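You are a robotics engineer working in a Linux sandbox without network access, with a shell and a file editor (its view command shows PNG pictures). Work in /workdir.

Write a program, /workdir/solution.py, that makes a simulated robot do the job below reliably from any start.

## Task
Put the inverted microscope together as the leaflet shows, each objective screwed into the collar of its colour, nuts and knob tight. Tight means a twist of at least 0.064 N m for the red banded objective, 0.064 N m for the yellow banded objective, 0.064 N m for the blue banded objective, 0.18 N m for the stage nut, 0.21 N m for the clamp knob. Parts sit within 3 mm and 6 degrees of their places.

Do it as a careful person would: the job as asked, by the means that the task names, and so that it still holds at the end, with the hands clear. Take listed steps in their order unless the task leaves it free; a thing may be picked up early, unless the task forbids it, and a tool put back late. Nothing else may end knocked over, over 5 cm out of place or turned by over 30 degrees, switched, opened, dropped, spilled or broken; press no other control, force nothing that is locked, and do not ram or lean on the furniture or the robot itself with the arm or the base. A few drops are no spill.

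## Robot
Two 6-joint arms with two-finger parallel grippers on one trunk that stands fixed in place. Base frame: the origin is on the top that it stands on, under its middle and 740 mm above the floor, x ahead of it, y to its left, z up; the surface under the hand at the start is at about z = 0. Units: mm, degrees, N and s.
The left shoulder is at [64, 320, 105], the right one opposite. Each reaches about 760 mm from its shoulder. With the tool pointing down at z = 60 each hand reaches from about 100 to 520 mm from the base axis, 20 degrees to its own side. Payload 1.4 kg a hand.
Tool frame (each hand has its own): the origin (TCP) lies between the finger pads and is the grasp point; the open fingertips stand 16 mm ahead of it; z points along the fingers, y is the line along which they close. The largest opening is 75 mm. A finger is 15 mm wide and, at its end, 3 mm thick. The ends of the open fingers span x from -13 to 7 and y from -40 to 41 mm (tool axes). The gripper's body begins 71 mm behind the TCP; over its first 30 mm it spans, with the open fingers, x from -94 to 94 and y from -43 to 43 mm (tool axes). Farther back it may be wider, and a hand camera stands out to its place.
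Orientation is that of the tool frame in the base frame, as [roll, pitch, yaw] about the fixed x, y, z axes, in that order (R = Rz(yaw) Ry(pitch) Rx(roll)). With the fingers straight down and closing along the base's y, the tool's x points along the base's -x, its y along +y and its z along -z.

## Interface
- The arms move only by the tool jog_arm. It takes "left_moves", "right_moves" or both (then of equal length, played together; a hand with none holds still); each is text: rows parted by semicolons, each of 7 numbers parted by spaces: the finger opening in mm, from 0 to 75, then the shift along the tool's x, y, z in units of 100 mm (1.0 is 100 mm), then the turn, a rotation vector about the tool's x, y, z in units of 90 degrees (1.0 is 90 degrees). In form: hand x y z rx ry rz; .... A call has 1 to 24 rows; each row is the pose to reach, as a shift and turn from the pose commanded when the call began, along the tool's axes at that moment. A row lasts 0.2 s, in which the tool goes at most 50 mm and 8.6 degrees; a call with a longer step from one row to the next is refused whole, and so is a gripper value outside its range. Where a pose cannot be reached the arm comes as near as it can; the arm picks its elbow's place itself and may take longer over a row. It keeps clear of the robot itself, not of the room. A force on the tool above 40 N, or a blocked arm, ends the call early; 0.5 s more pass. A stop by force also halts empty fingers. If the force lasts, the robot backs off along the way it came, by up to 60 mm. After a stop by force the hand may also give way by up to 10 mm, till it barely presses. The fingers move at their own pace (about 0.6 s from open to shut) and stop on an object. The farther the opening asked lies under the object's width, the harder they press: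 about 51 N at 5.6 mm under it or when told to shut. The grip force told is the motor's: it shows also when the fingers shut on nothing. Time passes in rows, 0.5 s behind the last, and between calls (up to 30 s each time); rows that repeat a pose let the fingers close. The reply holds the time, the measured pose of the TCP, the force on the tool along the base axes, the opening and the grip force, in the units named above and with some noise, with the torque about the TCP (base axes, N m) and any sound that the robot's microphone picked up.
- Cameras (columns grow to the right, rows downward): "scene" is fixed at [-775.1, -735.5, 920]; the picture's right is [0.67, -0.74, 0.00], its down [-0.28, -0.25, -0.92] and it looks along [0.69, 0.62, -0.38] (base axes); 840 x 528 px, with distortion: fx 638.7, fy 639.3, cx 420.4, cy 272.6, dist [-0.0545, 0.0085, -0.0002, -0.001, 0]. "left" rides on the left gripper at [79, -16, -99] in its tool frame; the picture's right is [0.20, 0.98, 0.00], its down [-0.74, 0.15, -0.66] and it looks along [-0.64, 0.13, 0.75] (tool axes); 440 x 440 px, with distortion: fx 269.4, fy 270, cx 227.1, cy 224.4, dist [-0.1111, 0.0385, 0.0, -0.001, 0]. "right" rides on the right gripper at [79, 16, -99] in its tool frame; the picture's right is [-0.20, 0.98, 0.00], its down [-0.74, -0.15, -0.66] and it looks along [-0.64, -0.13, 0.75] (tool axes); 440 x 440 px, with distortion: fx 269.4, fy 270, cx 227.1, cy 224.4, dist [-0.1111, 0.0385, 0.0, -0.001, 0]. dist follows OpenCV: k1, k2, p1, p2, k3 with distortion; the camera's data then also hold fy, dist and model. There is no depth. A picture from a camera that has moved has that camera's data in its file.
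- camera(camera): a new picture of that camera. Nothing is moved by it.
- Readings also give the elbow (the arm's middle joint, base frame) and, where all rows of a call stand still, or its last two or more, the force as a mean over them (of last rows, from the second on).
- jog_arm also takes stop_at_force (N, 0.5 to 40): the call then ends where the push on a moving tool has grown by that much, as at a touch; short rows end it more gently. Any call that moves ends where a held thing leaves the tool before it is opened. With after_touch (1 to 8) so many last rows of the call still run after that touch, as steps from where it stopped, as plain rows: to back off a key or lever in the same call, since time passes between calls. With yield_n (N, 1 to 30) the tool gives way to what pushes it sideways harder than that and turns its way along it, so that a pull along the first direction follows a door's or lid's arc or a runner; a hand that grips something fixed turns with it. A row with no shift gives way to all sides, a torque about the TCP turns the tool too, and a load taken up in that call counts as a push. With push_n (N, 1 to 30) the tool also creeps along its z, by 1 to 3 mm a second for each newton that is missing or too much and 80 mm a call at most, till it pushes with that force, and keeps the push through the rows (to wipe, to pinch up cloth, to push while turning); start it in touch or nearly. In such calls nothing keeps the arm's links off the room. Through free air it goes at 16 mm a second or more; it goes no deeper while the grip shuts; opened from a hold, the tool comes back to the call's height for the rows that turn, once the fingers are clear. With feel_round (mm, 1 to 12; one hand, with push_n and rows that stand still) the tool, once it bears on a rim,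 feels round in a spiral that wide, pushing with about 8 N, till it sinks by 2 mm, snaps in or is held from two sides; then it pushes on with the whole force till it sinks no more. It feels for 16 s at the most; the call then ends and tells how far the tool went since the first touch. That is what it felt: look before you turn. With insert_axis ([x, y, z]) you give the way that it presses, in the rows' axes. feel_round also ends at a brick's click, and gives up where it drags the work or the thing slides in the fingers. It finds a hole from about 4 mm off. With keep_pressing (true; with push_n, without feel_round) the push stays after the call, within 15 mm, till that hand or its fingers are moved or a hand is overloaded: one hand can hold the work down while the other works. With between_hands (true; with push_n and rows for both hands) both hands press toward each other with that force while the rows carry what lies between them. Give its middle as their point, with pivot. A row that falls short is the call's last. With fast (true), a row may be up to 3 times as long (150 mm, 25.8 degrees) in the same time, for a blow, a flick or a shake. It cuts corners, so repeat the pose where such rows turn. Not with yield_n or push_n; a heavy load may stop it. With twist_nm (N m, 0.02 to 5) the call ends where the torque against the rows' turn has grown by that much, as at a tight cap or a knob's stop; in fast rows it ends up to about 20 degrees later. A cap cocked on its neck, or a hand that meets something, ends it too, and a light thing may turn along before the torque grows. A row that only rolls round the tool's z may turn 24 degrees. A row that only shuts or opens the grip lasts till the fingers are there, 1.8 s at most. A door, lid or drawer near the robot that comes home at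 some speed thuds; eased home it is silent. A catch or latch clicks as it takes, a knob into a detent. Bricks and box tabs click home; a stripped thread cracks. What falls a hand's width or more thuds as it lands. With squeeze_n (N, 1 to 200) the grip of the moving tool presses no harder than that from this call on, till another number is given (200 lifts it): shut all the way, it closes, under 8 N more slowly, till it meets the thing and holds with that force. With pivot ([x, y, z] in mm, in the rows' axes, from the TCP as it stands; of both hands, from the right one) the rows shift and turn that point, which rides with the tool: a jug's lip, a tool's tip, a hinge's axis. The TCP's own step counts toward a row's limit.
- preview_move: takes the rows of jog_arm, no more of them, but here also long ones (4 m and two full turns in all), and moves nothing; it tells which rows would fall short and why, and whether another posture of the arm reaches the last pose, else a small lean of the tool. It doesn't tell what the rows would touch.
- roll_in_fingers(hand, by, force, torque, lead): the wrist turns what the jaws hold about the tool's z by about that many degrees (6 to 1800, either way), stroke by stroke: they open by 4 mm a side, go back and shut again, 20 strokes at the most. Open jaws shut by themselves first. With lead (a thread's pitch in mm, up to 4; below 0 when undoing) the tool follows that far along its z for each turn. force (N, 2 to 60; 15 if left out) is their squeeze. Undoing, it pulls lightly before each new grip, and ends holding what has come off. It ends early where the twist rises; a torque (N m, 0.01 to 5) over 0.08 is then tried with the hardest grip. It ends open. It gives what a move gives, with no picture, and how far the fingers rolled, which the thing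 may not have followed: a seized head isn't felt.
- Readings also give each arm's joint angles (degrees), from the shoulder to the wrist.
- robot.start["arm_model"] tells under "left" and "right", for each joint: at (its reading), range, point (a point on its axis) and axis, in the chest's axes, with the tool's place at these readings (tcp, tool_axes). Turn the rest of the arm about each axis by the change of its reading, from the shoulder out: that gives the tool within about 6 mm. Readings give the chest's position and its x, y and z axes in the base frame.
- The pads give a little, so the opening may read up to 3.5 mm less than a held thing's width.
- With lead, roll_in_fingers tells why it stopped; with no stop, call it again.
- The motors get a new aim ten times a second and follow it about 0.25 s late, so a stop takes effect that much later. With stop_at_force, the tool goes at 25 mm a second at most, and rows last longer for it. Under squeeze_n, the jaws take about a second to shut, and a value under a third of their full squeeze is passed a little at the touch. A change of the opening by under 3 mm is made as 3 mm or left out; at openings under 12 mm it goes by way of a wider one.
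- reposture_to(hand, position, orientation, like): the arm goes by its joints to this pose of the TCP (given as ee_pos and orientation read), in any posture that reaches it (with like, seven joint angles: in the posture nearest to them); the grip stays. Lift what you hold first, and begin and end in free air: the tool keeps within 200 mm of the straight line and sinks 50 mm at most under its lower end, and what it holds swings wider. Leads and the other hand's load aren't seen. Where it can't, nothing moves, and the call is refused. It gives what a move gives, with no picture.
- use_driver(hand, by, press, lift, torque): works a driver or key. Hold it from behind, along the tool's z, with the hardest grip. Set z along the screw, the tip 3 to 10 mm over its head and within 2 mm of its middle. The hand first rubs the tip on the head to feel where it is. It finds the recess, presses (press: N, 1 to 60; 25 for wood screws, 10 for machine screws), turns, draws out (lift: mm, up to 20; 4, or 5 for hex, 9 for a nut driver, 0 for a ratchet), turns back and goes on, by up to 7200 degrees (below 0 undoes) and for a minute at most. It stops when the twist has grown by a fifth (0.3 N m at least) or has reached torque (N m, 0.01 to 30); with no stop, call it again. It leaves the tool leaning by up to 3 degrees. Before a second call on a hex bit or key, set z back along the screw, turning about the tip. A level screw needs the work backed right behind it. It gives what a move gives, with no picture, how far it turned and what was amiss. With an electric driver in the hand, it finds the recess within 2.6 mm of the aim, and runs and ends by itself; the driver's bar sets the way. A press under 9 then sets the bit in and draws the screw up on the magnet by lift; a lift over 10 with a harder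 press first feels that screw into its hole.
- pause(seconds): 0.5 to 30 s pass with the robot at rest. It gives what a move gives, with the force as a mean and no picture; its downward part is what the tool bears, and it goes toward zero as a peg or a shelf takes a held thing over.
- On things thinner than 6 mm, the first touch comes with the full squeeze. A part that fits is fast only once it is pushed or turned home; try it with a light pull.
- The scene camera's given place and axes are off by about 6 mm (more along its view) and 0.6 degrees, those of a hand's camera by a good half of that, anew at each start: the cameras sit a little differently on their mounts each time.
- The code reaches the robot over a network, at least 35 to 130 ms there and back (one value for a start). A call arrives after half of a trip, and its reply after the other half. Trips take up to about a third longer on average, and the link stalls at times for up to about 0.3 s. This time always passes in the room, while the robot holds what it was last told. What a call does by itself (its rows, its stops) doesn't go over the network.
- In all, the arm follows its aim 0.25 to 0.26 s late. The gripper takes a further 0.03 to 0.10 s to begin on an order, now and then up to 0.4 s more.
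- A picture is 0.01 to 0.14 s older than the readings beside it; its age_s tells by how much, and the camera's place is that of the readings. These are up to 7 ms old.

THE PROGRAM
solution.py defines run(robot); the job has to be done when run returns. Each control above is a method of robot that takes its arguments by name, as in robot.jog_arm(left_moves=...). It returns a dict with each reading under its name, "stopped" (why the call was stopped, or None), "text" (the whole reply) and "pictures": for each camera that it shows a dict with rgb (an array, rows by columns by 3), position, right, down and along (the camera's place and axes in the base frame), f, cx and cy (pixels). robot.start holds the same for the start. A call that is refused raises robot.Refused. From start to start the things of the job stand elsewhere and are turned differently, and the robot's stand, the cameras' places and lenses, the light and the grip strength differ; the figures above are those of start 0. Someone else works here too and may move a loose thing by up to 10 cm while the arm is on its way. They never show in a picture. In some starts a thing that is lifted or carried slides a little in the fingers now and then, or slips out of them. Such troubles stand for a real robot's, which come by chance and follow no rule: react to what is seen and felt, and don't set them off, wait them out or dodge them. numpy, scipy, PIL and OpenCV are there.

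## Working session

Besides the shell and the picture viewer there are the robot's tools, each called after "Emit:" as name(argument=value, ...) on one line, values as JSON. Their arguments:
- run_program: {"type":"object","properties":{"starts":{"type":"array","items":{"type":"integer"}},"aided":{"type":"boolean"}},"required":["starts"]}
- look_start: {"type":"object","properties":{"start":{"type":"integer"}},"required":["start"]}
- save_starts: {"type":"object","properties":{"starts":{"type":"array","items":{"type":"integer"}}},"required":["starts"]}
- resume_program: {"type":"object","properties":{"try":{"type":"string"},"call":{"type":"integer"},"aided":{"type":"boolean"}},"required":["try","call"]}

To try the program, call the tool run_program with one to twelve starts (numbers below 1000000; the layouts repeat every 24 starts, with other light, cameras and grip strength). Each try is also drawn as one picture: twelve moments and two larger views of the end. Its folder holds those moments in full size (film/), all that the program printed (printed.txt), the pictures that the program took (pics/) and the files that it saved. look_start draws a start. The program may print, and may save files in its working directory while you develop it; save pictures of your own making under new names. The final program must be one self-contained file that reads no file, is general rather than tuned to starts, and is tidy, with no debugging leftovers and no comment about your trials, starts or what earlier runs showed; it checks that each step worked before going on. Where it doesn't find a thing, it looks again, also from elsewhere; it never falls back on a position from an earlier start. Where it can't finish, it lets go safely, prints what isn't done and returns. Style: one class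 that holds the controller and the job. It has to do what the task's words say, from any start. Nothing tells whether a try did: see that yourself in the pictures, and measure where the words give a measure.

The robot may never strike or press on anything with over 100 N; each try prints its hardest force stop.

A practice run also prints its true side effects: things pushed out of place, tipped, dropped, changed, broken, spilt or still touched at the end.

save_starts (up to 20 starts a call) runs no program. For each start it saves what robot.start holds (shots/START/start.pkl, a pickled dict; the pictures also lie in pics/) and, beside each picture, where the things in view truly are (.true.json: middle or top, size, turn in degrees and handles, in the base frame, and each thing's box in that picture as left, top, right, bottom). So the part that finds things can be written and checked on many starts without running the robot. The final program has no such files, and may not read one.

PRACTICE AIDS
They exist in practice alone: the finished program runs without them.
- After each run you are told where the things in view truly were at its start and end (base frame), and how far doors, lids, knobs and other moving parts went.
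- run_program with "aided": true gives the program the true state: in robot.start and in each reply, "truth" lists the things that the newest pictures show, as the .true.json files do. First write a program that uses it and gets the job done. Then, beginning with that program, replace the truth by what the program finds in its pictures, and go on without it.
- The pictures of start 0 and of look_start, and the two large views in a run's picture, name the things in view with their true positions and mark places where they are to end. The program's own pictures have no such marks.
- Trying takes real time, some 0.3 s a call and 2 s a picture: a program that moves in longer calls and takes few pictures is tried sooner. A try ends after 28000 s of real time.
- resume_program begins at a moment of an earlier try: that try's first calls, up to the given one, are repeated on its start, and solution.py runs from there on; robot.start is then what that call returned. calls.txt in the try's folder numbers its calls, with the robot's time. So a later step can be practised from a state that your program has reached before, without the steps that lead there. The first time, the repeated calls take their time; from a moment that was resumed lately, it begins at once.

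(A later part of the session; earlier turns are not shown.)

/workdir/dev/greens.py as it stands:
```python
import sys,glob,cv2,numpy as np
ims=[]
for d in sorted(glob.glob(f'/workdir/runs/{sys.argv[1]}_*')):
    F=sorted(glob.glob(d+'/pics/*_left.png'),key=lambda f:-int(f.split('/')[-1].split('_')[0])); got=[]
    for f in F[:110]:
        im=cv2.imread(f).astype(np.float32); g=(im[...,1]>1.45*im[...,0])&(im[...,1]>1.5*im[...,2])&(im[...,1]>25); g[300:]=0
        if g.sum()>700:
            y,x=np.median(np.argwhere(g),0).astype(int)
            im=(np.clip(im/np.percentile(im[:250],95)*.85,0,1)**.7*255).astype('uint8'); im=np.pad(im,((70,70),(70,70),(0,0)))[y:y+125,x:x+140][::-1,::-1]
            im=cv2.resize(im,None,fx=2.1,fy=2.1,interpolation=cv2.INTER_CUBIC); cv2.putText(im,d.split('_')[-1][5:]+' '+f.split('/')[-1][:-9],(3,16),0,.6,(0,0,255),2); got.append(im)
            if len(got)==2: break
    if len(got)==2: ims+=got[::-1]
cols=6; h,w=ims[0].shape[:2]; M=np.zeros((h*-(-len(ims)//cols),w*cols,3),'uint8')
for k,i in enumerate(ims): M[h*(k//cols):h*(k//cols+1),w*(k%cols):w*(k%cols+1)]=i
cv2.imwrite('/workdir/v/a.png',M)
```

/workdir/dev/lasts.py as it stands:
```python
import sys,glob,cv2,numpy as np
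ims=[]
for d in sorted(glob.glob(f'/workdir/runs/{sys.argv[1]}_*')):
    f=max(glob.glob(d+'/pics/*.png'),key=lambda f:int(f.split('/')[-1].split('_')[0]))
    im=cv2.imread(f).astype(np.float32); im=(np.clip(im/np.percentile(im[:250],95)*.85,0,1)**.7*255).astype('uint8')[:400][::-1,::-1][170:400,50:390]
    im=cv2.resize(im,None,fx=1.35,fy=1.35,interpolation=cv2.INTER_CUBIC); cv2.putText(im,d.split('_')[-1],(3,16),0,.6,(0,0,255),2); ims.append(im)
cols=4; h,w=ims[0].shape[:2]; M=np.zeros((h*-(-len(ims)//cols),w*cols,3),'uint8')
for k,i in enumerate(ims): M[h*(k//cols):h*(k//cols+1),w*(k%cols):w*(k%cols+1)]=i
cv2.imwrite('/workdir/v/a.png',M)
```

View /workdir/v/a.png

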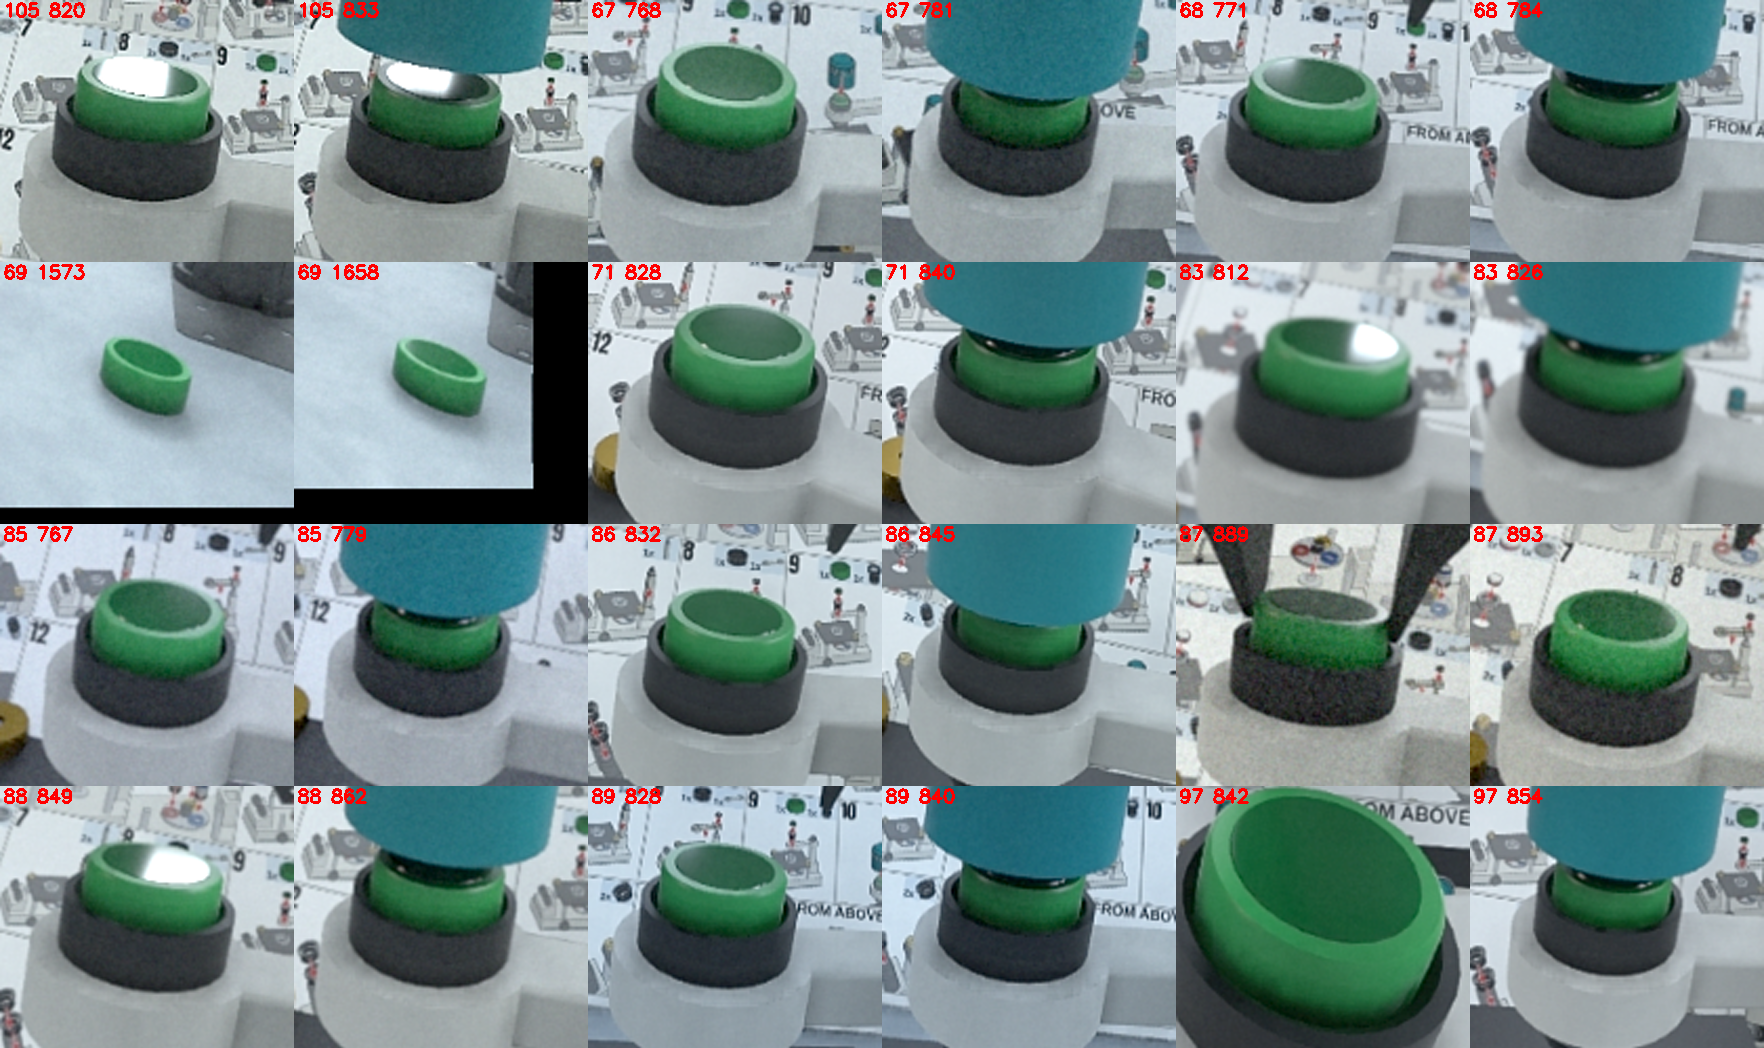

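Emit:
run_program(starts=[69,90,93,94,96,98,99,100,101,102,103,104])

```text
start 69: the program ran to its end; ended at 1669 s after 822 calls; force stops 0; side effects: none; picture: runs/057_start69/film.png
truly, at the start (base frame, mm): microscope stand middle [310.0, 307.0, 66.0], turned -77.0 degrees; nosepiece middle [204.0, 544.0, 13.0], turned -89.0 degrees; stage plate middle [243.0, 15.0, 5.0], turned -113.0 degrees; dish ring middle [325.0, 558.0, 9.0], turned -96.0 degrees; culture dish middle [197.0, -124.0, 7.0], turned -87.0 degrees; lamp pillar middle [335.0, -134.0, 91.0], turned -93.0 degrees; lamp arm middle [467.0, -92.0, 11.0], turned -109.0 degrees; condenser middle [440.0, 521.0, 24.0], turned -94.0 degrees; light filter middle [110.0, -130.0, 7.0], turned -109.0 degrees; lamp housing middle [564.0, 557.0, 25.0], turned -87.0 degrees; eyepiece middle [256.0, 654.0, 27.0], turned -77.0 degrees; eyecup middle [420.0, 589.0, 10.0], turned -103.0 degrees; eyepiece middle [480.0, 655.0, 27.0], turned -73.0 degrees; eyecup middle [350.0, 626.0, 10.0], turned -85.0 degrees; red banded objective middle [116.0, 627.0, 17.0], turned -61.0 degrees; yellow banded objective middle [206.0, 672.0, 20.0], turned -106.0 degrees
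truly, at the end (base frame, mm): microscope stand middle [310.0, 307.0, 66.0], turned -77.0 degrees; nosepiece middle [318.0, 271.0, 65.0], turned -80.0 degrees; stage plate middle [311.0, 298.0, 115.0], turned -77.0 degrees; dish ring middle [311.0, 298.0, 122.0], turned -139.0 degrees; culture dish middle [311.0, 298.0, 132.0], turned -24.0 degrees; lamp pillar middle [336.0, 189.0, 141.0], turned -77.0 degrees; lamp arm middle [323.0, 248.0, 206.0], turned -78.0 degrees; condenser middle [312.0, 299.0, 198.0], turned -98.0 degrees; lamp housing middle [313.0, 300.0, 235.0], turned -80.0 degrees; eyepiece middle [250.0, 429.0, 126.0], turned -77.0 degrees; eyecup middle [247.0, 441.0, 150.0], turned -75.0 degrees; eyepiece middle [312.0, 443.0, 126.0], turned -61.0 degrees; eyecup middle [309.0, 455.0, 150.0], turned -82.0 degrees; yellow banded objective middle [344.0, 262.0, 80.0], turned 179.0 degrees; blue banded objective middle [297.0, 253.0, 83.0], turned -175.0 degrees; stage nut middle [357.0, 378.0, 127.0], turned -87.0 degrees
The red objective is tight: the wrist reads 0.24 N m.
The yellow objective is tight: the wrist reads 0.27 N m.
The blue objective is tight: the wrist reads 0.28 N m.
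The stage nut 1 is tight: the wrist reads 0.33 N m.
The stage nut 2 is tight: the wrist reads 0.38 N m.
The clamp knob is tight: the wrist reads 0.35 N m.
The microscope is put together.

start 90: the program ran to its end; ended at 1665 s after 786 calls; force stops 0; side effects: none; picture: runs/057_start90/film.png
truly, at the start (base frame, mm): microscope stand middle [321.0, 273.0, 66.0], turned -87.0 degrees; nosepiece middle [187.0, 527.0, 13.0], turned -83.0 degrees; stage plate middle [203.0, 2.0, 5.0], turned -81.0 degrees; dish ring middle [397.0, 500.0, 9.0], turned -90.0 degrees; culture dish middle [425.0, -148.0, 7.0], turned -122.0 degrees; lamp pillar middle [382.0, -45.0, 91.0], turned -77.0 degrees; lamp arm middle [522.0, -73.0, 11.0], turned -105.0 degrees; condenser middle [527.0, 503.0, 24.0], turned -64.0 degrees; light filter middle [82.0, -113.0, 7.0], turned -84.0 degrees; lamp housing middle [505.0, 606.0, 25.0], turned -85.0 degrees; eyepiece middle [571.0, 667.0, 27.0], turned -70.0 degrees; eyecup middle [331.0, 731.0, 10.0], turned -96.0 degrees; red banded objective middle [176.0, 616.0, 17.0], turned -90.0 degrees; yellow banded objective middle [247.0, 701.0, 20.0], turned -113.0 degrees; blue banded objective middle [179.0, 713.0, 23.0], turned -114.0 degrees; stage nut middle [324.0, 58.0, 7.0], turned -95.0 degrees
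truly, at the end (base frame, mm): microscope stand middle [321.0, 273.0, 66.0], turned -87.0 degrees; nosepiece middle [323.0, 237.0, 65.0], turned -89.0 degrees; stage plate middle [321.0, 264.0, 115.0], turned -87.0 degrees; dish ring middle [321.0, 264.0, 122.0], turned -118.0 degrees; culture dish middle [322.0, 264.0, 132.0], turned -111.0 degrees; lamp pillar middle [328.0, 153.0, 141.0], turned -87.0 degrees; lamp arm middle [325.0, 213.0, 206.0], turned -87.0 degrees; condenser middle [322.0, 265.0, 198.0], turned -99.0 degrees; lamp housing middle [323.0, 266.0, 235.0], turned -128.0 degrees; eyepiece middle [346.0, 408.0, 126.0], turned -97.0 degrees; eyecup middle [345.0, 419.0, 150.0], turned -111.0 degrees; eyepiece middle [282.0, 404.0, 126.0], turned -47.0 degrees; eyecup middle [281.0, 416.0, 150.0], turned -95.0 degrees; yellow banded objective middle [347.0, 223.0, 80.0], turned 164.0 degrees; stage nut middle [380.0, 336.0, 127.0], turned -73.0 degrees; stage nut middle [263.0, 194.0, 127.0], turned 165.0 degrees
The red objective is tight: the wrist reads 0.27 N m.
The yellow objective is tight: the wrist reads 0.23 N m.
The blue objective is tight: the wrist reads 0.23 N m.
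The stage nut 1 is tight: the wrist reads 0.35 N m.
The stage nut 2 is tight: the wrist reads 0.34 N m.
The clamp knob is tight: the wrist reads 0.34 N m.
The microscope is put together.

start 93: the program ran to its end; ended at 1671 s after 805 calls; force stops 0; side effects: none; picture: runs/057_start93/film.png
truly, at the start (base frame, mm): microscope stand middle [310.0, 307.0, 66.0], turned -77.0 degrees; nosepiece middle [204.0, 544.0, 13.0], turned -89.0 degrees; stage plate middle [243.0, 15.0, 5.0], turned -113.0 degrees; dish ring middle [325.0, 558.0, 9.0], turned -96.0 degrees; culture dish middle [197.0, -124.0, 7.0], turned -87.0 degrees; lamp pillar middle [335.0, -134.0, 91.0], turned -93.0 degrees; lamp arm middle [467.0, -92.0, 11.0], turned -109.0 degrees; condenser middle [440.0, 521.0, 24.0], turned -94.0 degrees; light filter middle [110.0, -130.0, 7.0], turned -109.0 degrees; lamp housing middle [564.0, 557.0, 25.0], turned -87.0 degrees; eyepiece middle [256.0, 654.0, 27.0], turned -77.0 degrees; eyecup middle [420.0, 589.0, 10.0], turned -103.0 degrees; eyepiece middle [480.0, 655.0, 27.0], turned -73.0 degrees; eyecup middle [350.0, 626.0, 10.0], turned -85.0 degrees; red banded objective middle [116.0, 627.0, 17.0], turned -61.0 degrees; yellow banded objective middle [206.0, 672.0, 20.0], turned -106.0 degrees
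truly, at the end (base frame, mm): microscope stand middle [310.0, 307.0, 66.0], turned -77.0 degrees; nosepiece middle [318.0, 271.0, 65.0], turned -80.0 degrees; stage plate middle [311.0, 298.0, 115.0], turned -77.0 degrees; dish ring middle [311.0, 298.0, 122.0], turned -126.0 degrees; lamp pillar middle [336.0, 189.0, 141.0], turned -77.0 degrees; lamp arm middle [323.0, 248.0, 206.0], turned -78.0 degrees; lamp housing middle [313.0, 299.0, 235.0], turned -89.0 degrees; eyepiece middle [250.0, 430.0, 126.0], turned -84.0 degrees; eyecup middle [247.0, 441.0, 150.0], turned -83.0 degrees; eyepiece middle [312.0, 443.0, 126.0], turned -47.0 degrees; eyecup middle [309.0, 455.0, 150.0], turned -76.0 degrees; yellow banded objective middle [344.0, 262.0, 80.0], turned -171.0 degrees; stage nut middle [357.0, 378.0, 127.0], turned -91.0 degrees; stage nut middle [266.0, 219.0, 127.0], turned -87.0 degrees; clamp knob middle [336.0, 190.0, 225.0], turned 169.0 degrees; tube cap middle [311.0, -675.0, 227.0], turned 25.0 degrees
The red objective is tight: the wrist reads 0.29 N m.
The yellow objective is tight: the wrist reads 0.36 N m.
The blue objective is tight: the wrist reads 0.23 N m.
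The stage nut 1 is tight: the wrist reads 0.38 N m.
The stage nut 2 is tight: the wrist reads 0.34 N m.
The clamp knob is tight: the wrist reads 0.36 N m.
The microscope is put together.

start 94: the program ran to its end; ended at 1710 s after 804 calls; force stops 0; side effects: none; picture: runs/057_start94/film.png
truly, at the start (base frame, mm): microscope stand middle [302.0, 297.0, 66.0], turned -106.0 degrees; nosepiece middle [237.0, 539.0, 13.0], turned -97.0 degrees; stage plate middle [215.0, 8.0, 5.0], turned -92.0 degrees; dish ring middle [356.0, 526.0, 9.0], turned -54.0 degrees; culture dish middle [223.0, -145.0, 7.0], turned -55.0 degrees; lamp pillar middle [346.0, -180.0, 91.0], turned -120.0 degrees; lamp arm middle [388.0, -59.0, 11.0], turned -100.0 degrees; condenser middle [522.0, 516.0, 24.0], turned -79.0 degrees; light filter middle [127.0, -111.0, 7.0], turned -94.0 degrees; lamp housing middle [481.0, 591.0, 25.0], turned -92.0 degrees; eyepiece middle [263.0, 622.0, 27.0], turned -101.0 degrees; eyecup middle [383.0, 605.0, 10.0], turned -95.0 degrees; eyepiece middle [561.0, 592.0, 27.0], turned -102.0 degrees; eyecup middle [416.0, 703.0, 10.0], turned -91.0 degrees; red banded objective middle [215.0, 626.0, 17.0], turned -95.0 degrees; yellow banded objective middle [264.0, 690.0, 20.0], turned -115.0 degrees
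truly, at the end (base frame, mm): microscope stand middle [302.0, 297.0, 66.0], turned -106.0 degrees; nosepiece middle [292.0, 262.0, 65.0], turned -109.0 degrees; stage plate middle [300.0, 290.0, 115.0], turned -106.0 degrees; dish ring middle [300.0, 290.0, 122.0], turned -72.0 degrees; lamp pillar middle [268.0, 182.0, 141.0], turned -106.0 degrees; lamp arm middle [285.0, 240.0, 206.0], turned -106.0 degrees; lamp housing middle [301.0, 289.0, 235.0], turned -136.0 degrees; eyepiece middle [309.0, 434.0, 126.0], turned -118.0 degrees; eyecup middle [374.0, 427.0, 150.0], turned -104.0 degrees; eyepiece middle [370.0, 416.0, 126.0], turned -101.0 degrees; eyecup middle [312.0, 445.0, 150.0], turned -88.0 degrees; stage nut middle [378.0, 337.0, 127.0], turned -107.0 degrees; stage nut middle [221.0, 242.0, 127.0], turned -99.0 degrees; clamp knob middle [268.0, 182.0, 225.0], turned 142.0 degrees; tube cap middle [272.0, -679.0, 227.0], turned -22.0 degrees; tube cap middle [232.0, -684.0, 227.0], turned -6.0 degrees
The red objective is tight: the wrist reads 0.22 N m.
The yellow objective is tight: the wrist reads 0.33 N m.
The blue objective is tight: the wrist reads 0.26 N m.
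The stage nut 1 is tight: the wrist reads 0.32 N m.
The stage nut 2 is tight: the wrist reads 0.34 N m.
The clamp knob is tight: the wrist reads 0.40 N m.
The microscope is put together.

start 96: the program ran to its end; ended at 1751 s after 837 calls; force stops 0; side effects: none; picture: runs/057_start96/film.png
truly, at the start (base frame, mm): microscope stand middle [330.0, 290.0, 66.0], turned -82.0 degrees; nosepiece middle [195.0, 531.0, 13.0], turned -90.0 degrees; stage plate middle [195.0, 22.0, 5.0], turned -100.0 degrees; dish ring middle [379.0, 525.0, 9.0], turned -89.0 degrees; culture dish middle [370.0, -114.0, 7.0], turned -116.0 degrees; lamp pillar middle [320.0, -25.0, 91.0], turned -54.0 degrees; lamp arm middle [468.0, -80.0, 11.0], turned -101.0 degrees; condenser middle [492.0, 531.0, 24.0], turned -72.0 degrees; light filter middle [197.0, -142.0, 7.0], turned -65.0 degrees; lamp housing middle [477.0, 617.0, 25.0], turned -86.0 degrees; eyepiece middle [267.0, 634.0, 27.0], turned -112.0 degrees; eyecup middle [380.0, 619.0, 10.0], turned -108.0 degrees; eyepiece middle [536.0, 681.0, 27.0], turned -124.0 degrees; eyecup middle [424.0, 692.0, 10.0], turned -65.0 degrees; red banded objective middle [107.0, 511.0, 17.0], turned -103.0 degrees; yellow banded objective middle [216.0, 670.0, 20.0], turned -78.0 degrees
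truly, at the end (base frame, mm): microscope stand middle [330.0, 290.0, 66.0], turned -82.0 degrees; stage plate middle [332.0, 280.0, 115.0], turned -82.0 degrees; dish ring middle [332.0, 280.0, 122.0], turned -116.0 degrees; culture dish middle [333.0, 280.0, 132.0], turned -108.0 degrees; lamp pillar middle [346.0, 170.0, 141.0], turned -82.0 degrees; lamp arm middle [339.0, 230.0, 206.0], turned -83.0 degrees; lamp housing middle [333.0, 282.0, 235.0], turned -139.0 degrees; eyepiece middle [281.0, 417.0, 126.0], turned -114.0 degrees; eyecup middle [343.0, 437.0, 150.0], turned -110.0 degrees; eyepiece middle [345.0, 426.0, 126.0], turned -116.0 degrees; eyecup middle [280.0, 429.0, 150.0], turned -56.0 degrees; stage nut middle [279.0, 206.0, 127.0], turned -87.0 degrees; stage nut middle [384.0, 356.0, 127.0], turned -52.0 degrees; clamp knob middle [346.0, 171.0, 225.0], turned 166.0 degrees; tube cap middle [272.0, -679.0, 227.0], turned -22.0 degrees; tube cap middle [311.0, -675.0, 227.0], turned 25.0 degrees
The red objective is tight: the wrist reads 0.25 N m.
The yellow objective is tight: the wrist reads 0.30 N m.
The blue objective is tight: the wrist reads 0.38 N m.
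The stage nut 1 is tight: the wrist reads 0.35 N m.
The stage nut 2 is tight: the wrist reads 0.37 N m.
The clamp knob is tight: the wrist reads 0.35 N m.
The microscope is put together.

start 98: the program ran to its end; ended at 1643 s after 772 calls; force stops 0; side effects: none; picture: runs/057_start98/film.png
truly, at the start (base frame, mm): microscope stand middle [308.0, 295.0, 66.0], turned -74.0 degrees; nosepiece middle [220.0, 548.0, 13.0], turned -81.0 degrees; stage plate middle [211.0, 1.0, 5.0], turned -75.0 degrees; dish ring middle [320.0, 509.0, 9.0], turned -87.0 degrees; culture dish middle [205.0, -155.0, 7.0], turned -83.0 degrees; lamp pillar middle [380.0, -172.0, 91.0], turned -114.0 degrees; lamp arm middle [457.0, -85.0, 11.0], turned -100.0 degrees; condenser middle [442.0, 538.0, 24.0], turned -110.0 degrees; light filter middle [341.0, -39.0, 7.0], turned -109.0 degrees; lamp housing middle [494.0, 618.0, 25.0], turned -119.0 degrees; eyepiece middle [322.0, 606.0, 27.0], turned -129.0 degrees; eyecup middle [424.0, 605.0, 10.0], turned -98.0 degrees; eyepiece middle [461.0, 693.0, 27.0], turned -99.0 degrees; eyecup middle [349.0, 680.0, 10.0], turned -115.0 degrees; red banded objective middle [273.0, 658.0, 17.0], turned -84.0 degrees; yellow banded objective middle [270.0, 699.0, 20.0], turned -100.0 degrees
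truly, at the end (base frame, mm): microscope stand middle [308.0, 295.0, 66.0], turned -74.0 degrees; stage plate middle [310.0, 286.0, 115.0], turned 106.0 degrees; dish ring middle [310.0, 287.0, 122.0], turned 156.0 degrees; culture dish middle [309.0, 287.0, 132.0], turned -7.0 degrees; lamp pillar middle [341.0, 179.0, 141.0], turned -74.0 degrees; lamp arm middle [325.0, 237.0, 206.0], turned -75.0 degrees; condenser middle [311.0, 287.0, 198.0], turned -117.0 degrees; lamp housing middle [311.0, 287.0, 235.0], turned -157.0 degrees; eyepiece middle [303.0, 431.0, 126.0], turned -134.0 degrees; eyecup middle [300.0, 443.0, 150.0], turned -80.0 degrees; eyepiece middle [241.0, 414.0, 126.0], turned -83.0 degrees; eyecup middle [238.0, 425.0, 150.0], turned -119.0 degrees; stage nut middle [269.0, 205.0, 127.0], turned -73.0 degrees; stage nut middle [352.0, 368.0, 127.0], turned -50.0 degrees; tube cap middle [272.0, -679.0, 227.0], turned -22.0 degrees; tube cap middle [232.0, -684.0, 227.0], turned -6.0 degrees
The red objective is tight: the wrist reads 0.26 N m.
The yellow objective is tight: the wrist reads 0.22 N m.
The blue objective is tight: the wrist reads 0.23 N m.
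Trouble: the stage nut is not where it was.
The stage nut 1 is tight: the wrist reads 0.33 N m.
The stage nut 2 is tight: the wrist reads 0.33 N m.
The clamp knob is tight: the wrist reads 0.39 N m.
The microscope is put together.

start 99: the program ran to its end; ended at 2277 s after 1036 calls; force stops 0; side effects: none; picture: runs/057_start99/film.png
truly, at the start (base frame, mm): microscope stand middle [297.0, 296.0, 66.0], turned -102.0 degrees; nosepiece middle [207.0, 545.0, 13.0], turned -90.0 degrees; stage plate middle [220.0, 2.0, 5.0], turned -105.0 degrees; dish ring middle [309.0, 535.0, 9.0], turned -111.0 degrees; culture dish middle [368.0, -53.0, 7.0], turned -124.0 degrees; lamp pillar middle [372.0, -163.0, 91.0], turned -103.0 degrees; lamp arm middle [483.0, -75.0, 11.0], turned -86.0 degrees; condenser middle [433.0, 518.0, 24.0], turned -104.0 degrees; light filter middle [158.0, -154.0, 7.0], turned -95.0 degrees; lamp housing middle [540.0, 592.0, 25.0], turned -94.0 degrees; eyepiece middle [267.0, 644.0, 27.0], turned -66.0 degrees; eyecup middle [425.0, 614.0, 10.0], turned -72.0 degrees; eyecup middle [359.0, 709.0, 10.0], turned -79.0 degrees; red banded objective middle [153.0, 624.0, 17.0], turned -130.0 degrees; yellow banded objective middle [254.0, 699.0, 20.0], turned -95.0 degrees; blue banded objective middle [93.0, 653.0, 23.0], turned -51.0 degrees
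truly, at the end (base frame, mm): microscope stand middle [297.0, 297.0, 66.0], turned -102.0 degrees; nosepiece middle [289.0, 261.0, 65.0], turned -104.0 degrees; stage plate middle [294.0, 289.0, 115.0], turned -102.0 degrees; dish ring middle [294.0, 289.0, 122.0], turned -135.0 degrees; culture dish middle [294.0, 288.0, 132.0], turned -75.0 degrees; lamp pillar middle [271.0, 179.0, 141.0], turned -102.0 degrees; lamp arm middle [284.0, 238.0, 206.0], turned -102.0 degrees; condenser middle [296.0, 289.0, 198.0], turned -109.0 degrees; lamp housing middle [296.0, 289.0, 235.0], turned -122.0 degrees; eyepiece middle [356.0, 420.0, 126.0], turned -86.0 degrees; eyecup middle [359.0, 431.0, 150.0], turned -63.0 degrees; eyepiece middle [293.0, 433.0, 126.0], turned 111.0 degrees; eyecup middle [296.0, 445.0, 150.0], turned -76.0 degrees; yellow banded objective middle [309.0, 241.0, 80.0], turned -172.0 degrees; stage nut middle [370.0, 341.0, 127.0], turned -76.0 degrees; clamp knob middle [272.0, 179.0, 225.0], turned 151.0 degrees
Trouble: a part slipped out of the fingers.
The red objective is tight: the wrist reads 0.32 N m.
The yellow objective is tight: the wrist reads 0.24 N m.
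The blue objective is tight: the wrist reads 0.30 N m.
The stage nut 1 is tight: the wrist reads 0.40 N m.
The stage nut 2 is tight: the wrist reads 0.41 N m.
The clamp knob is tight: the wrist reads 0.37 N m.
Trouble: a part slipped out of the fingers.
Trouble: the light filter has been moved.
Trouble: a part slipped out of the fingers.
The microscope is put together.

start 100: the program ran to its end; ended at 2058 s after 1000 calls; force stops 0; side effects: none; picture: runs/057_start100/film.png
truly, at the start (base frame, mm): microscope stand middle [240.0, 286.0, 66.0], turned -91.0 degrees; nosepiece middle [261.0, 547.0, 13.0], turned -90.0 degrees; stage plate middle [274.0, 3.0, 5.0], turned -96.0 degrees; dish ring middle [407.0, 516.0, 9.0], turned -98.0 degrees; culture dish middle [255.0, -149.0, 7.0], turned -75.0 degrees; lamp pillar middle [349.0, -171.0, 91.0], turned -102.0 degrees; lamp arm middle [528.0, -51.0, 11.0], turned -117.0 degrees; condenser middle [376.0, 440.0, 24.0], turned -85.0 degrees; light filter middle [112.0, -85.0, 7.0], turned -91.0 degrees; lamp housing middle [498.0, 554.0, 25.0], turned -80.0 degrees; eyepiece middle [309.0, 628.0, 27.0], turned -93.0 degrees; eyecup middle [388.0, 628.0, 10.0], turned -92.0 degrees; eyepiece middle [568.0, 615.0, 27.0], turned -100.0 degrees; eyecup middle [476.0, 649.0, 10.0], turned -61.0 degrees; red banded objective middle [263.0, 629.0, 17.0], turned -82.0 degrees; yellow banded objective middle [161.0, 550.0, 20.0], turned -102.0 degrees
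truly, at the end (base frame, mm): microscope stand middle [241.0, 286.0, 66.0], turned -91.0 degrees; nosepiece middle [240.0, 249.0, 65.0], turned -94.0 degrees; stage plate middle [240.0, 277.0, 115.0], turned -91.0 degrees; dish ring middle [240.0, 278.0, 122.0], turned -120.0 degrees; culture dish middle [239.0, 277.0, 132.0], turned -10.0 degrees; lamp pillar middle [238.0, 165.0, 141.0], turned -91.0 degrees; lamp arm middle [239.0, 225.0, 206.0], turned -92.0 degrees; condenser middle [241.0, 278.0, 198.0], turned -177.0 degrees; lamp housing middle [241.0, 278.0, 235.0], turned -116.0 degrees; eyepiece middle [276.0, 418.0, 126.0], turned -107.0 degrees; eyecup middle [276.0, 429.0, 150.0], turned -92.0 degrees; eyepiece middle [212.0, 419.0, 126.0], turned -70.0 degrees; eyecup middle [212.0, 431.0, 150.0], turned -36.0 degrees; stage nut middle [177.0, 211.0, 127.0], turned -143.0 degrees; stage nut middle [304.0, 343.0, 127.0], turned -134.0 degrees; clamp knob middle [238.0, 165.0, 225.0], turned 118.0 degrees
The red objective is tight: the wrist reads 0.22 N m.
Trouble: the yellow objective is not where it was.
The yellow objective is tight: the wrist reads 0.22 N m.
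The blue objective is tight: the wrist reads 0.27 N m.
Trouble: a part slipped out of the fingers.
The stage nut 1 is tight: the wrist reads 0.33 N m.
Trouble: a part slipped out of the fingers.
The stage nut 2 is tight: the wrist reads 0.36 N m.
The clamp knob is tight: the wrist reads 0.35 N m.
The microscope is put together.

start 101: the program ran to its end; ended at 1990 s after 919 calls; force stops 0; side effects: none; picture: runs/057_start101/film.png
truly, at the start (base frame, mm): microscope stand middle [289.0, 298.0, 66.0], turned -89.0 degrees; nosepiece middle [245.0, 530.0, 13.0], turned -59.0 degrees; stage plate middle [243.0, 13.0, 5.0], turned -107.0 degrees; dish ring middle [358.0, 494.0, 9.0], turned -90.0 degrees; lamp pillar middle [378.0, -155.0, 91.0], turned -100.0 degrees; lamp arm middle [462.0, -52.0, 11.0], turned -93.0 degrees; condenser middle [433.0, 519.0, 24.0], turned -122.0 degrees; lamp housing middle [495.0, 603.0, 25.0], turned -86.0 degrees; eyepiece middle [301.0, 633.0, 27.0], turned -97.0 degrees; eyecup middle [370.0, 623.0, 10.0], turned -100.0 degrees; eyepiece middle [553.0, 666.0, 27.0], turned -100.0 degrees; eyecup middle [360.0, 733.0, 10.0], turned -102.0 degrees; red banded objective middle [106.0, 626.0, 17.0], turned -86.0 degrees; yellow banded objective middle [232.0, 670.0, 20.0], turned -113.0 degrees; blue banded objective middle [189.0, 674.0, 23.0], turned -82.0 degrees; clamp knob middle [295.0, 684.0, 8.0], turned -95.0 degrees
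truly, at the end (base frame, mm): microscope stand middle [289.0, 298.0, 66.0], turned -89.0 degrees; nosepiece middle [289.0, 261.0, 65.0], turned -91.0 degrees; stage plate middle [289.0, 288.0, 115.0], turned -89.0 degrees; dish ring middle [289.0, 288.0, 122.0], turned -145.0 degrees; culture dish middle [290.0, 289.0, 132.0], turned -57.0 degrees; lamp pillar middle [291.0, 177.0, 141.0], turned -89.0 degrees; lamp arm middle [290.0, 237.0, 206.0], turned -89.0 degrees; condenser middle [290.0, 290.0, 198.0], turned -119.0 degrees; lamp housing middle [290.0, 290.0, 235.0], turned -113.0 degrees; eyepiece middle [255.0, 430.0, 126.0], turned -81.0 degrees; eyecup middle [318.0, 443.0, 150.0], turned -95.0 degrees; eyepiece middle [319.0, 431.0, 126.0], turned -87.0 degrees; eyecup middle [255.0, 441.0, 150.0], turned -94.0 degrees; stage nut middle [228.0, 221.0, 127.0], turned -99.0 degrees; clamp knob middle [291.0, 177.0, 225.0], turned 127.0 degrees; tube cap middle [272.0, -679.0, 227.0], turned -22.0 degrees
Trouble: the red objective is not where it was.
The red objective is tight: the wrist reads 0.25 N m.
The yellow objective is tight: the wrist reads 0.25 N m.
The blue objective is tight: the wrist reads 0.23 N m.
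The stage nut 1 is tight: the wrist reads 0.35 N m.
The stage nut 2 is tight: the wrist reads 0.35 N m.
Trouble: a part slipped out of the fingers.
Trouble: the dish ring on its side has tipped over.
The clamp knob is tight: the wrist reads 0.40 N m.
The microscope is put together.

start 102: the program ran to its end; ended at 2025 s after 948 calls; force stops 0; side effects: none; picture: runs/057_start102/film.png
truly, at the start (base frame, mm): microscope stand middle [251.0, 290.0, 66.0], turned -94.0 degrees; nosepiece middle [171.0, 545.0, 13.0], turned -94.0 degrees; stage plate middle [185.0, 8.0, 5.0], turned -101.0 degrees; dish ring middle [356.0, 545.0, 9.0], turned -77.0 degrees; lamp pillar middle [347.0, -177.0, 91.0], turned -94.0 degrees; lamp arm middle [440.0, -57.0, 11.0], turned -126.0 degrees; condenser middle [405.0, 453.0, 24.0], turned -84.0 degrees; lamp housing middle [512.0, 549.0, 25.0], turned -115.0 degrees; eyepiece middle [289.0, 545.0, 27.0], turned -101.0 degrees; eyecup middle [389.0, 629.0, 10.0], turned -55.0 degrees; eyepiece middle [346.0, 756.0, 27.0], turned -126.0 degrees; eyecup middle [266.0, 720.0, 10.0], turned -96.0 degrees; red banded objective middle [258.0, 594.0, 17.0], turned -103.0 degrees; yellow banded objective middle [235.0, 664.0, 20.0], turned -85.0 degrees; blue banded objective middle [91.0, 608.0, 23.0], turned -114.0 degrees; stage nut middle [382.0, 192.0, 7.0], turned -93.0 degrees
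truly, at the end (base frame, mm): microscope stand middle [250.0, 290.0, 66.0], turned -94.0 degrees; nosepiece middle [248.0, 254.0, 65.0], turned -96.0 degrees; stage plate middle [251.0, 281.0, 115.0], turned -94.0 degrees; dish ring middle [251.0, 281.0, 122.0], turned -120.0 degrees; culture dish middle [252.0, 281.0, 132.0], turned -52.0 degrees; lamp pillar middle [241.0, 170.0, 141.0], turned -94.0 degrees; lamp arm middle [246.0, 230.0, 206.0], turned -95.0 degrees; condenser middle [251.0, 282.0, 198.0], turned -64.0 degrees; lamp housing middle [251.0, 283.0, 235.0], turned -146.0 degrees; eyepiece middle [293.0, 420.0, 126.0], turned -83.0 degrees; eyecup middle [293.0, 432.0, 150.0], turned -39.0 degrees; eyepiece middle [229.0, 425.0, 126.0], turned -122.0 degrees; eyecup middle [230.0, 437.0, 150.0], turned -97.0 degrees; stage nut middle [317.0, 344.0, 127.0], turned -64.0 degrees; tube cap middle [272.0, -679.0, 227.0], turned -22.0 degrees; centrifuge tube middle [311.0, -675.0, 168.0], turned 25.0 degrees
The red objective is tight: the wrist reads 0.24 N m.
The yellow objective is tight: the wrist reads 0.29 N m.
The blue objective is tight: the wrist reads 0.25 N m.
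The stage nut 1 is tight: the wrist reads 0.34 N m.
Trouble: the stage nut is not where it was.
The stage nut 2 is tight: the wrist reads 0.36 N m.
Trouble: the lamp pillar is not where it was.
The clamp knob is tight: the wrist reads 0.37 N m.
The microscope is put together.

start 103: the program ran to its end; ended at 2278 s after 1002 calls; force stops 0; side effects: none; picture: runs/057_start103/film.png
truly, at the start (base frame, mm): microscope stand middle [252.0, 293.0, 66.0], turned -83.0 degrees; nosepiece middle [233.0, 533.0, 13.0], turned -69.0 degrees; stage plate middle [229.0, 3.0, 5.0], turned -90.0 degrees; culture dish middle [291.0, -140.0, 7.0], turned -119.0 degrees; lamp pillar middle [385.0, -33.0, 91.0], turned -81.0 degrees; lamp arm middle [470.0, -64.0, 11.0], turned -99.0 degrees; condenser middle [422.0, 436.0, 24.0], turned -73.0 degrees; light filter middle [160.0, -150.0, 7.0], turned -78.0 degrees; lamp housing middle [482.0, 572.0, 25.0], turned -97.0 degrees; eyepiece middle [260.0, 627.0, 27.0], turned -89.0 degrees; eyecup middle [319.0, 645.0, 10.0], turned -74.0 degrees; eyepiece middle [556.0, 631.0, 27.0], turned -98.0 degrees; eyecup middle [317.0, 713.0, 10.0], turned -75.0 degrees; red banded objective middle [144.0, 502.0, 17.0], turned -92.0 degrees; yellow banded objective middle [141.0, 566.0, 20.0], turned -58.0 degrees; blue banded objective middle [130.0, 628.0, 23.0], turned -110.0 degrees
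truly, at the end (base frame, mm): microscope stand middle [252.0, 293.0, 66.0], turned -83.0 degrees; nosepiece middle [256.0, 257.0, 65.0], turned -85.0 degrees; stage plate middle [252.0, 284.0, 115.0], turned -83.0 degrees; dish ring middle [252.0, 284.0, 122.0], turned -7.0 degrees; culture dish middle [251.0, 283.0, 132.0], turned -64.0 degrees; lamp pillar middle [266.0, 174.0, 141.0], turned -83.0 degrees; lamp arm middle [259.0, 234.0, 206.0], turned -83.0 degrees; condenser middle [253.0, 285.0, 198.0], turned -154.0 degrees; lamp housing middle [253.0, 286.0, 235.0], turned -133.0 degrees; eyepiece middle [267.0, 429.0, 126.0], turned -98.0 degrees; eyecup middle [266.0, 441.0, 150.0], turned -65.0 degrees; eyepiece middle [203.0, 421.0, 126.0], turned -58.0 degrees; eyecup middle [202.0, 433.0, 150.0], turned -68.0 degrees; yellow banded objective middle [281.0, 245.0, 80.0], turned -152.0 degrees; blue banded objective middle [233.0, 241.0, 83.0], turned 167.0 degrees; stage nut middle [306.0, 359.0, 127.0], turned -102.0 degrees
The red objective is tight: the wrist reads 0.22 N m.
The yellow objective is tight: the wrist reads 0.23 N m.
The blue objective is tight: the wrist reads 0.29 N m.
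The stage nut 1 is tight: the wrist reads 0.37 N m.
The stage nut 2 is tight: the wrist reads 0.31 N m.
Trouble: a part slipped out of the fingers.
Trouble: a part slipped out of the fingers.
Trouble: the dish ring upside down is not where it was.
Trouble: the dish ring does not find its seat.
The clamp knob is tight: the wrist reads 0.35 N m.
The microscope is put together.

start 104: the program ran to its end; ended at 1751 s after 823 calls; force stops 0; side effects: none; picture: runs/057_start104/film.png
truly, at the start (base frame, mm): microscope stand middle [297.0, 300.0, 66.0], turned -113.0 degrees; nosepiece middle [202.0, 541.0, 13.0], turned -91.0 degrees; stage plate middle [222.0, -8.0, 5.0], turned -97.0 degrees; dish ring middle [366.0, 530.0, 9.0], turned -89.0 degrees; culture dish middle [332.0, -176.0, 7.0], turned -72.0 degrees; lamp pillar middle [342.0, -39.0, 91.0], turned -83.0 degrees; lamp arm middle [422.0, -104.0, 11.0], turned -100.0 degrees; condenser middle [509.0, 469.0, 24.0], turned -77.0 degrees; light filter middle [160.0, -156.0, 7.0], turned -66.0 degrees; lamp housing middle [509.0, 579.0, 25.0], turned -122.0 degrees; eyepiece middle [288.0, 580.0, 27.0], turned -54.0 degrees; eyecup middle [375.0, 631.0, 10.0], turned -91.0 degrees; eyepiece middle [512.0, 699.0, 27.0], turned -77.0 degrees; eyecup middle [382.0, 692.0, 10.0], turned -86.0 degrees; red banded objective middle [222.0, 616.0, 17.0], turned -65.0 degrees; yellow banded objective middle [223.0, 679.0, 20.0], turned -52.0 degrees
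truly, at the end (base frame, mm): microscope stand middle [297.0, 300.0, 66.0], turned -113.0 degrees; nosepiece middle [283.0, 266.0, 65.0], turned -115.0 degrees; stage plate middle [295.0, 292.0, 115.0], turned -113.0 degrees; dish ring middle [295.0, 292.0, 122.0], turned -94.0 degrees; lamp pillar middle [251.0, 189.0, 141.0], turned -113.0 degrees; lamp arm middle [274.0, 244.0, 206.0], turned -113.0 degrees; lamp housing middle [295.0, 292.0, 235.0], turned -166.0 degrees; eyepiece middle [320.0, 435.0, 126.0], turned -45.0 degrees; eyecup middle [383.0, 421.0, 150.0], turned -97.0 degrees; eyepiece middle [379.0, 410.0, 126.0], turned -94.0 degrees; eyecup middle [324.0, 445.0, 150.0], turned -96.0 degrees; stage nut middle [377.0, 330.0, 127.0], turned -94.0 degrees; stage nut middle [211.0, 254.0, 127.0], turned -92.0 degrees; clamp knob middle [251.0, 189.0, 225.0], turned -171.0 degrees; tube cap middle [311.0, -675.0, 227.0], turned 25.0 degrees; tube cap middle [272.0, -679.0, 227.0], turned -22.0 degrees
The red objective is tight: the wrist reads 0.34 N m.
The yellow objective is tight: the wrist reads 0.38 N m.
The blue objective is tight: the wrist reads 0.34 N m.
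The stage nut 1 is tight: the wrist reads 0.37 N m.
The stage nut 2 is tight: the wrist reads 0.35 N m.
The clamp knob is tight: the wrist reads 0.44 N m.
The microscope is put together.
```

```bash
cd /workdir/dev; cp ../solution.py solution_057.py; python3 lasts.py 057; cp ../v/a.png ../v/b.png; python3 greens.py 057
```

```text
(no output)
```

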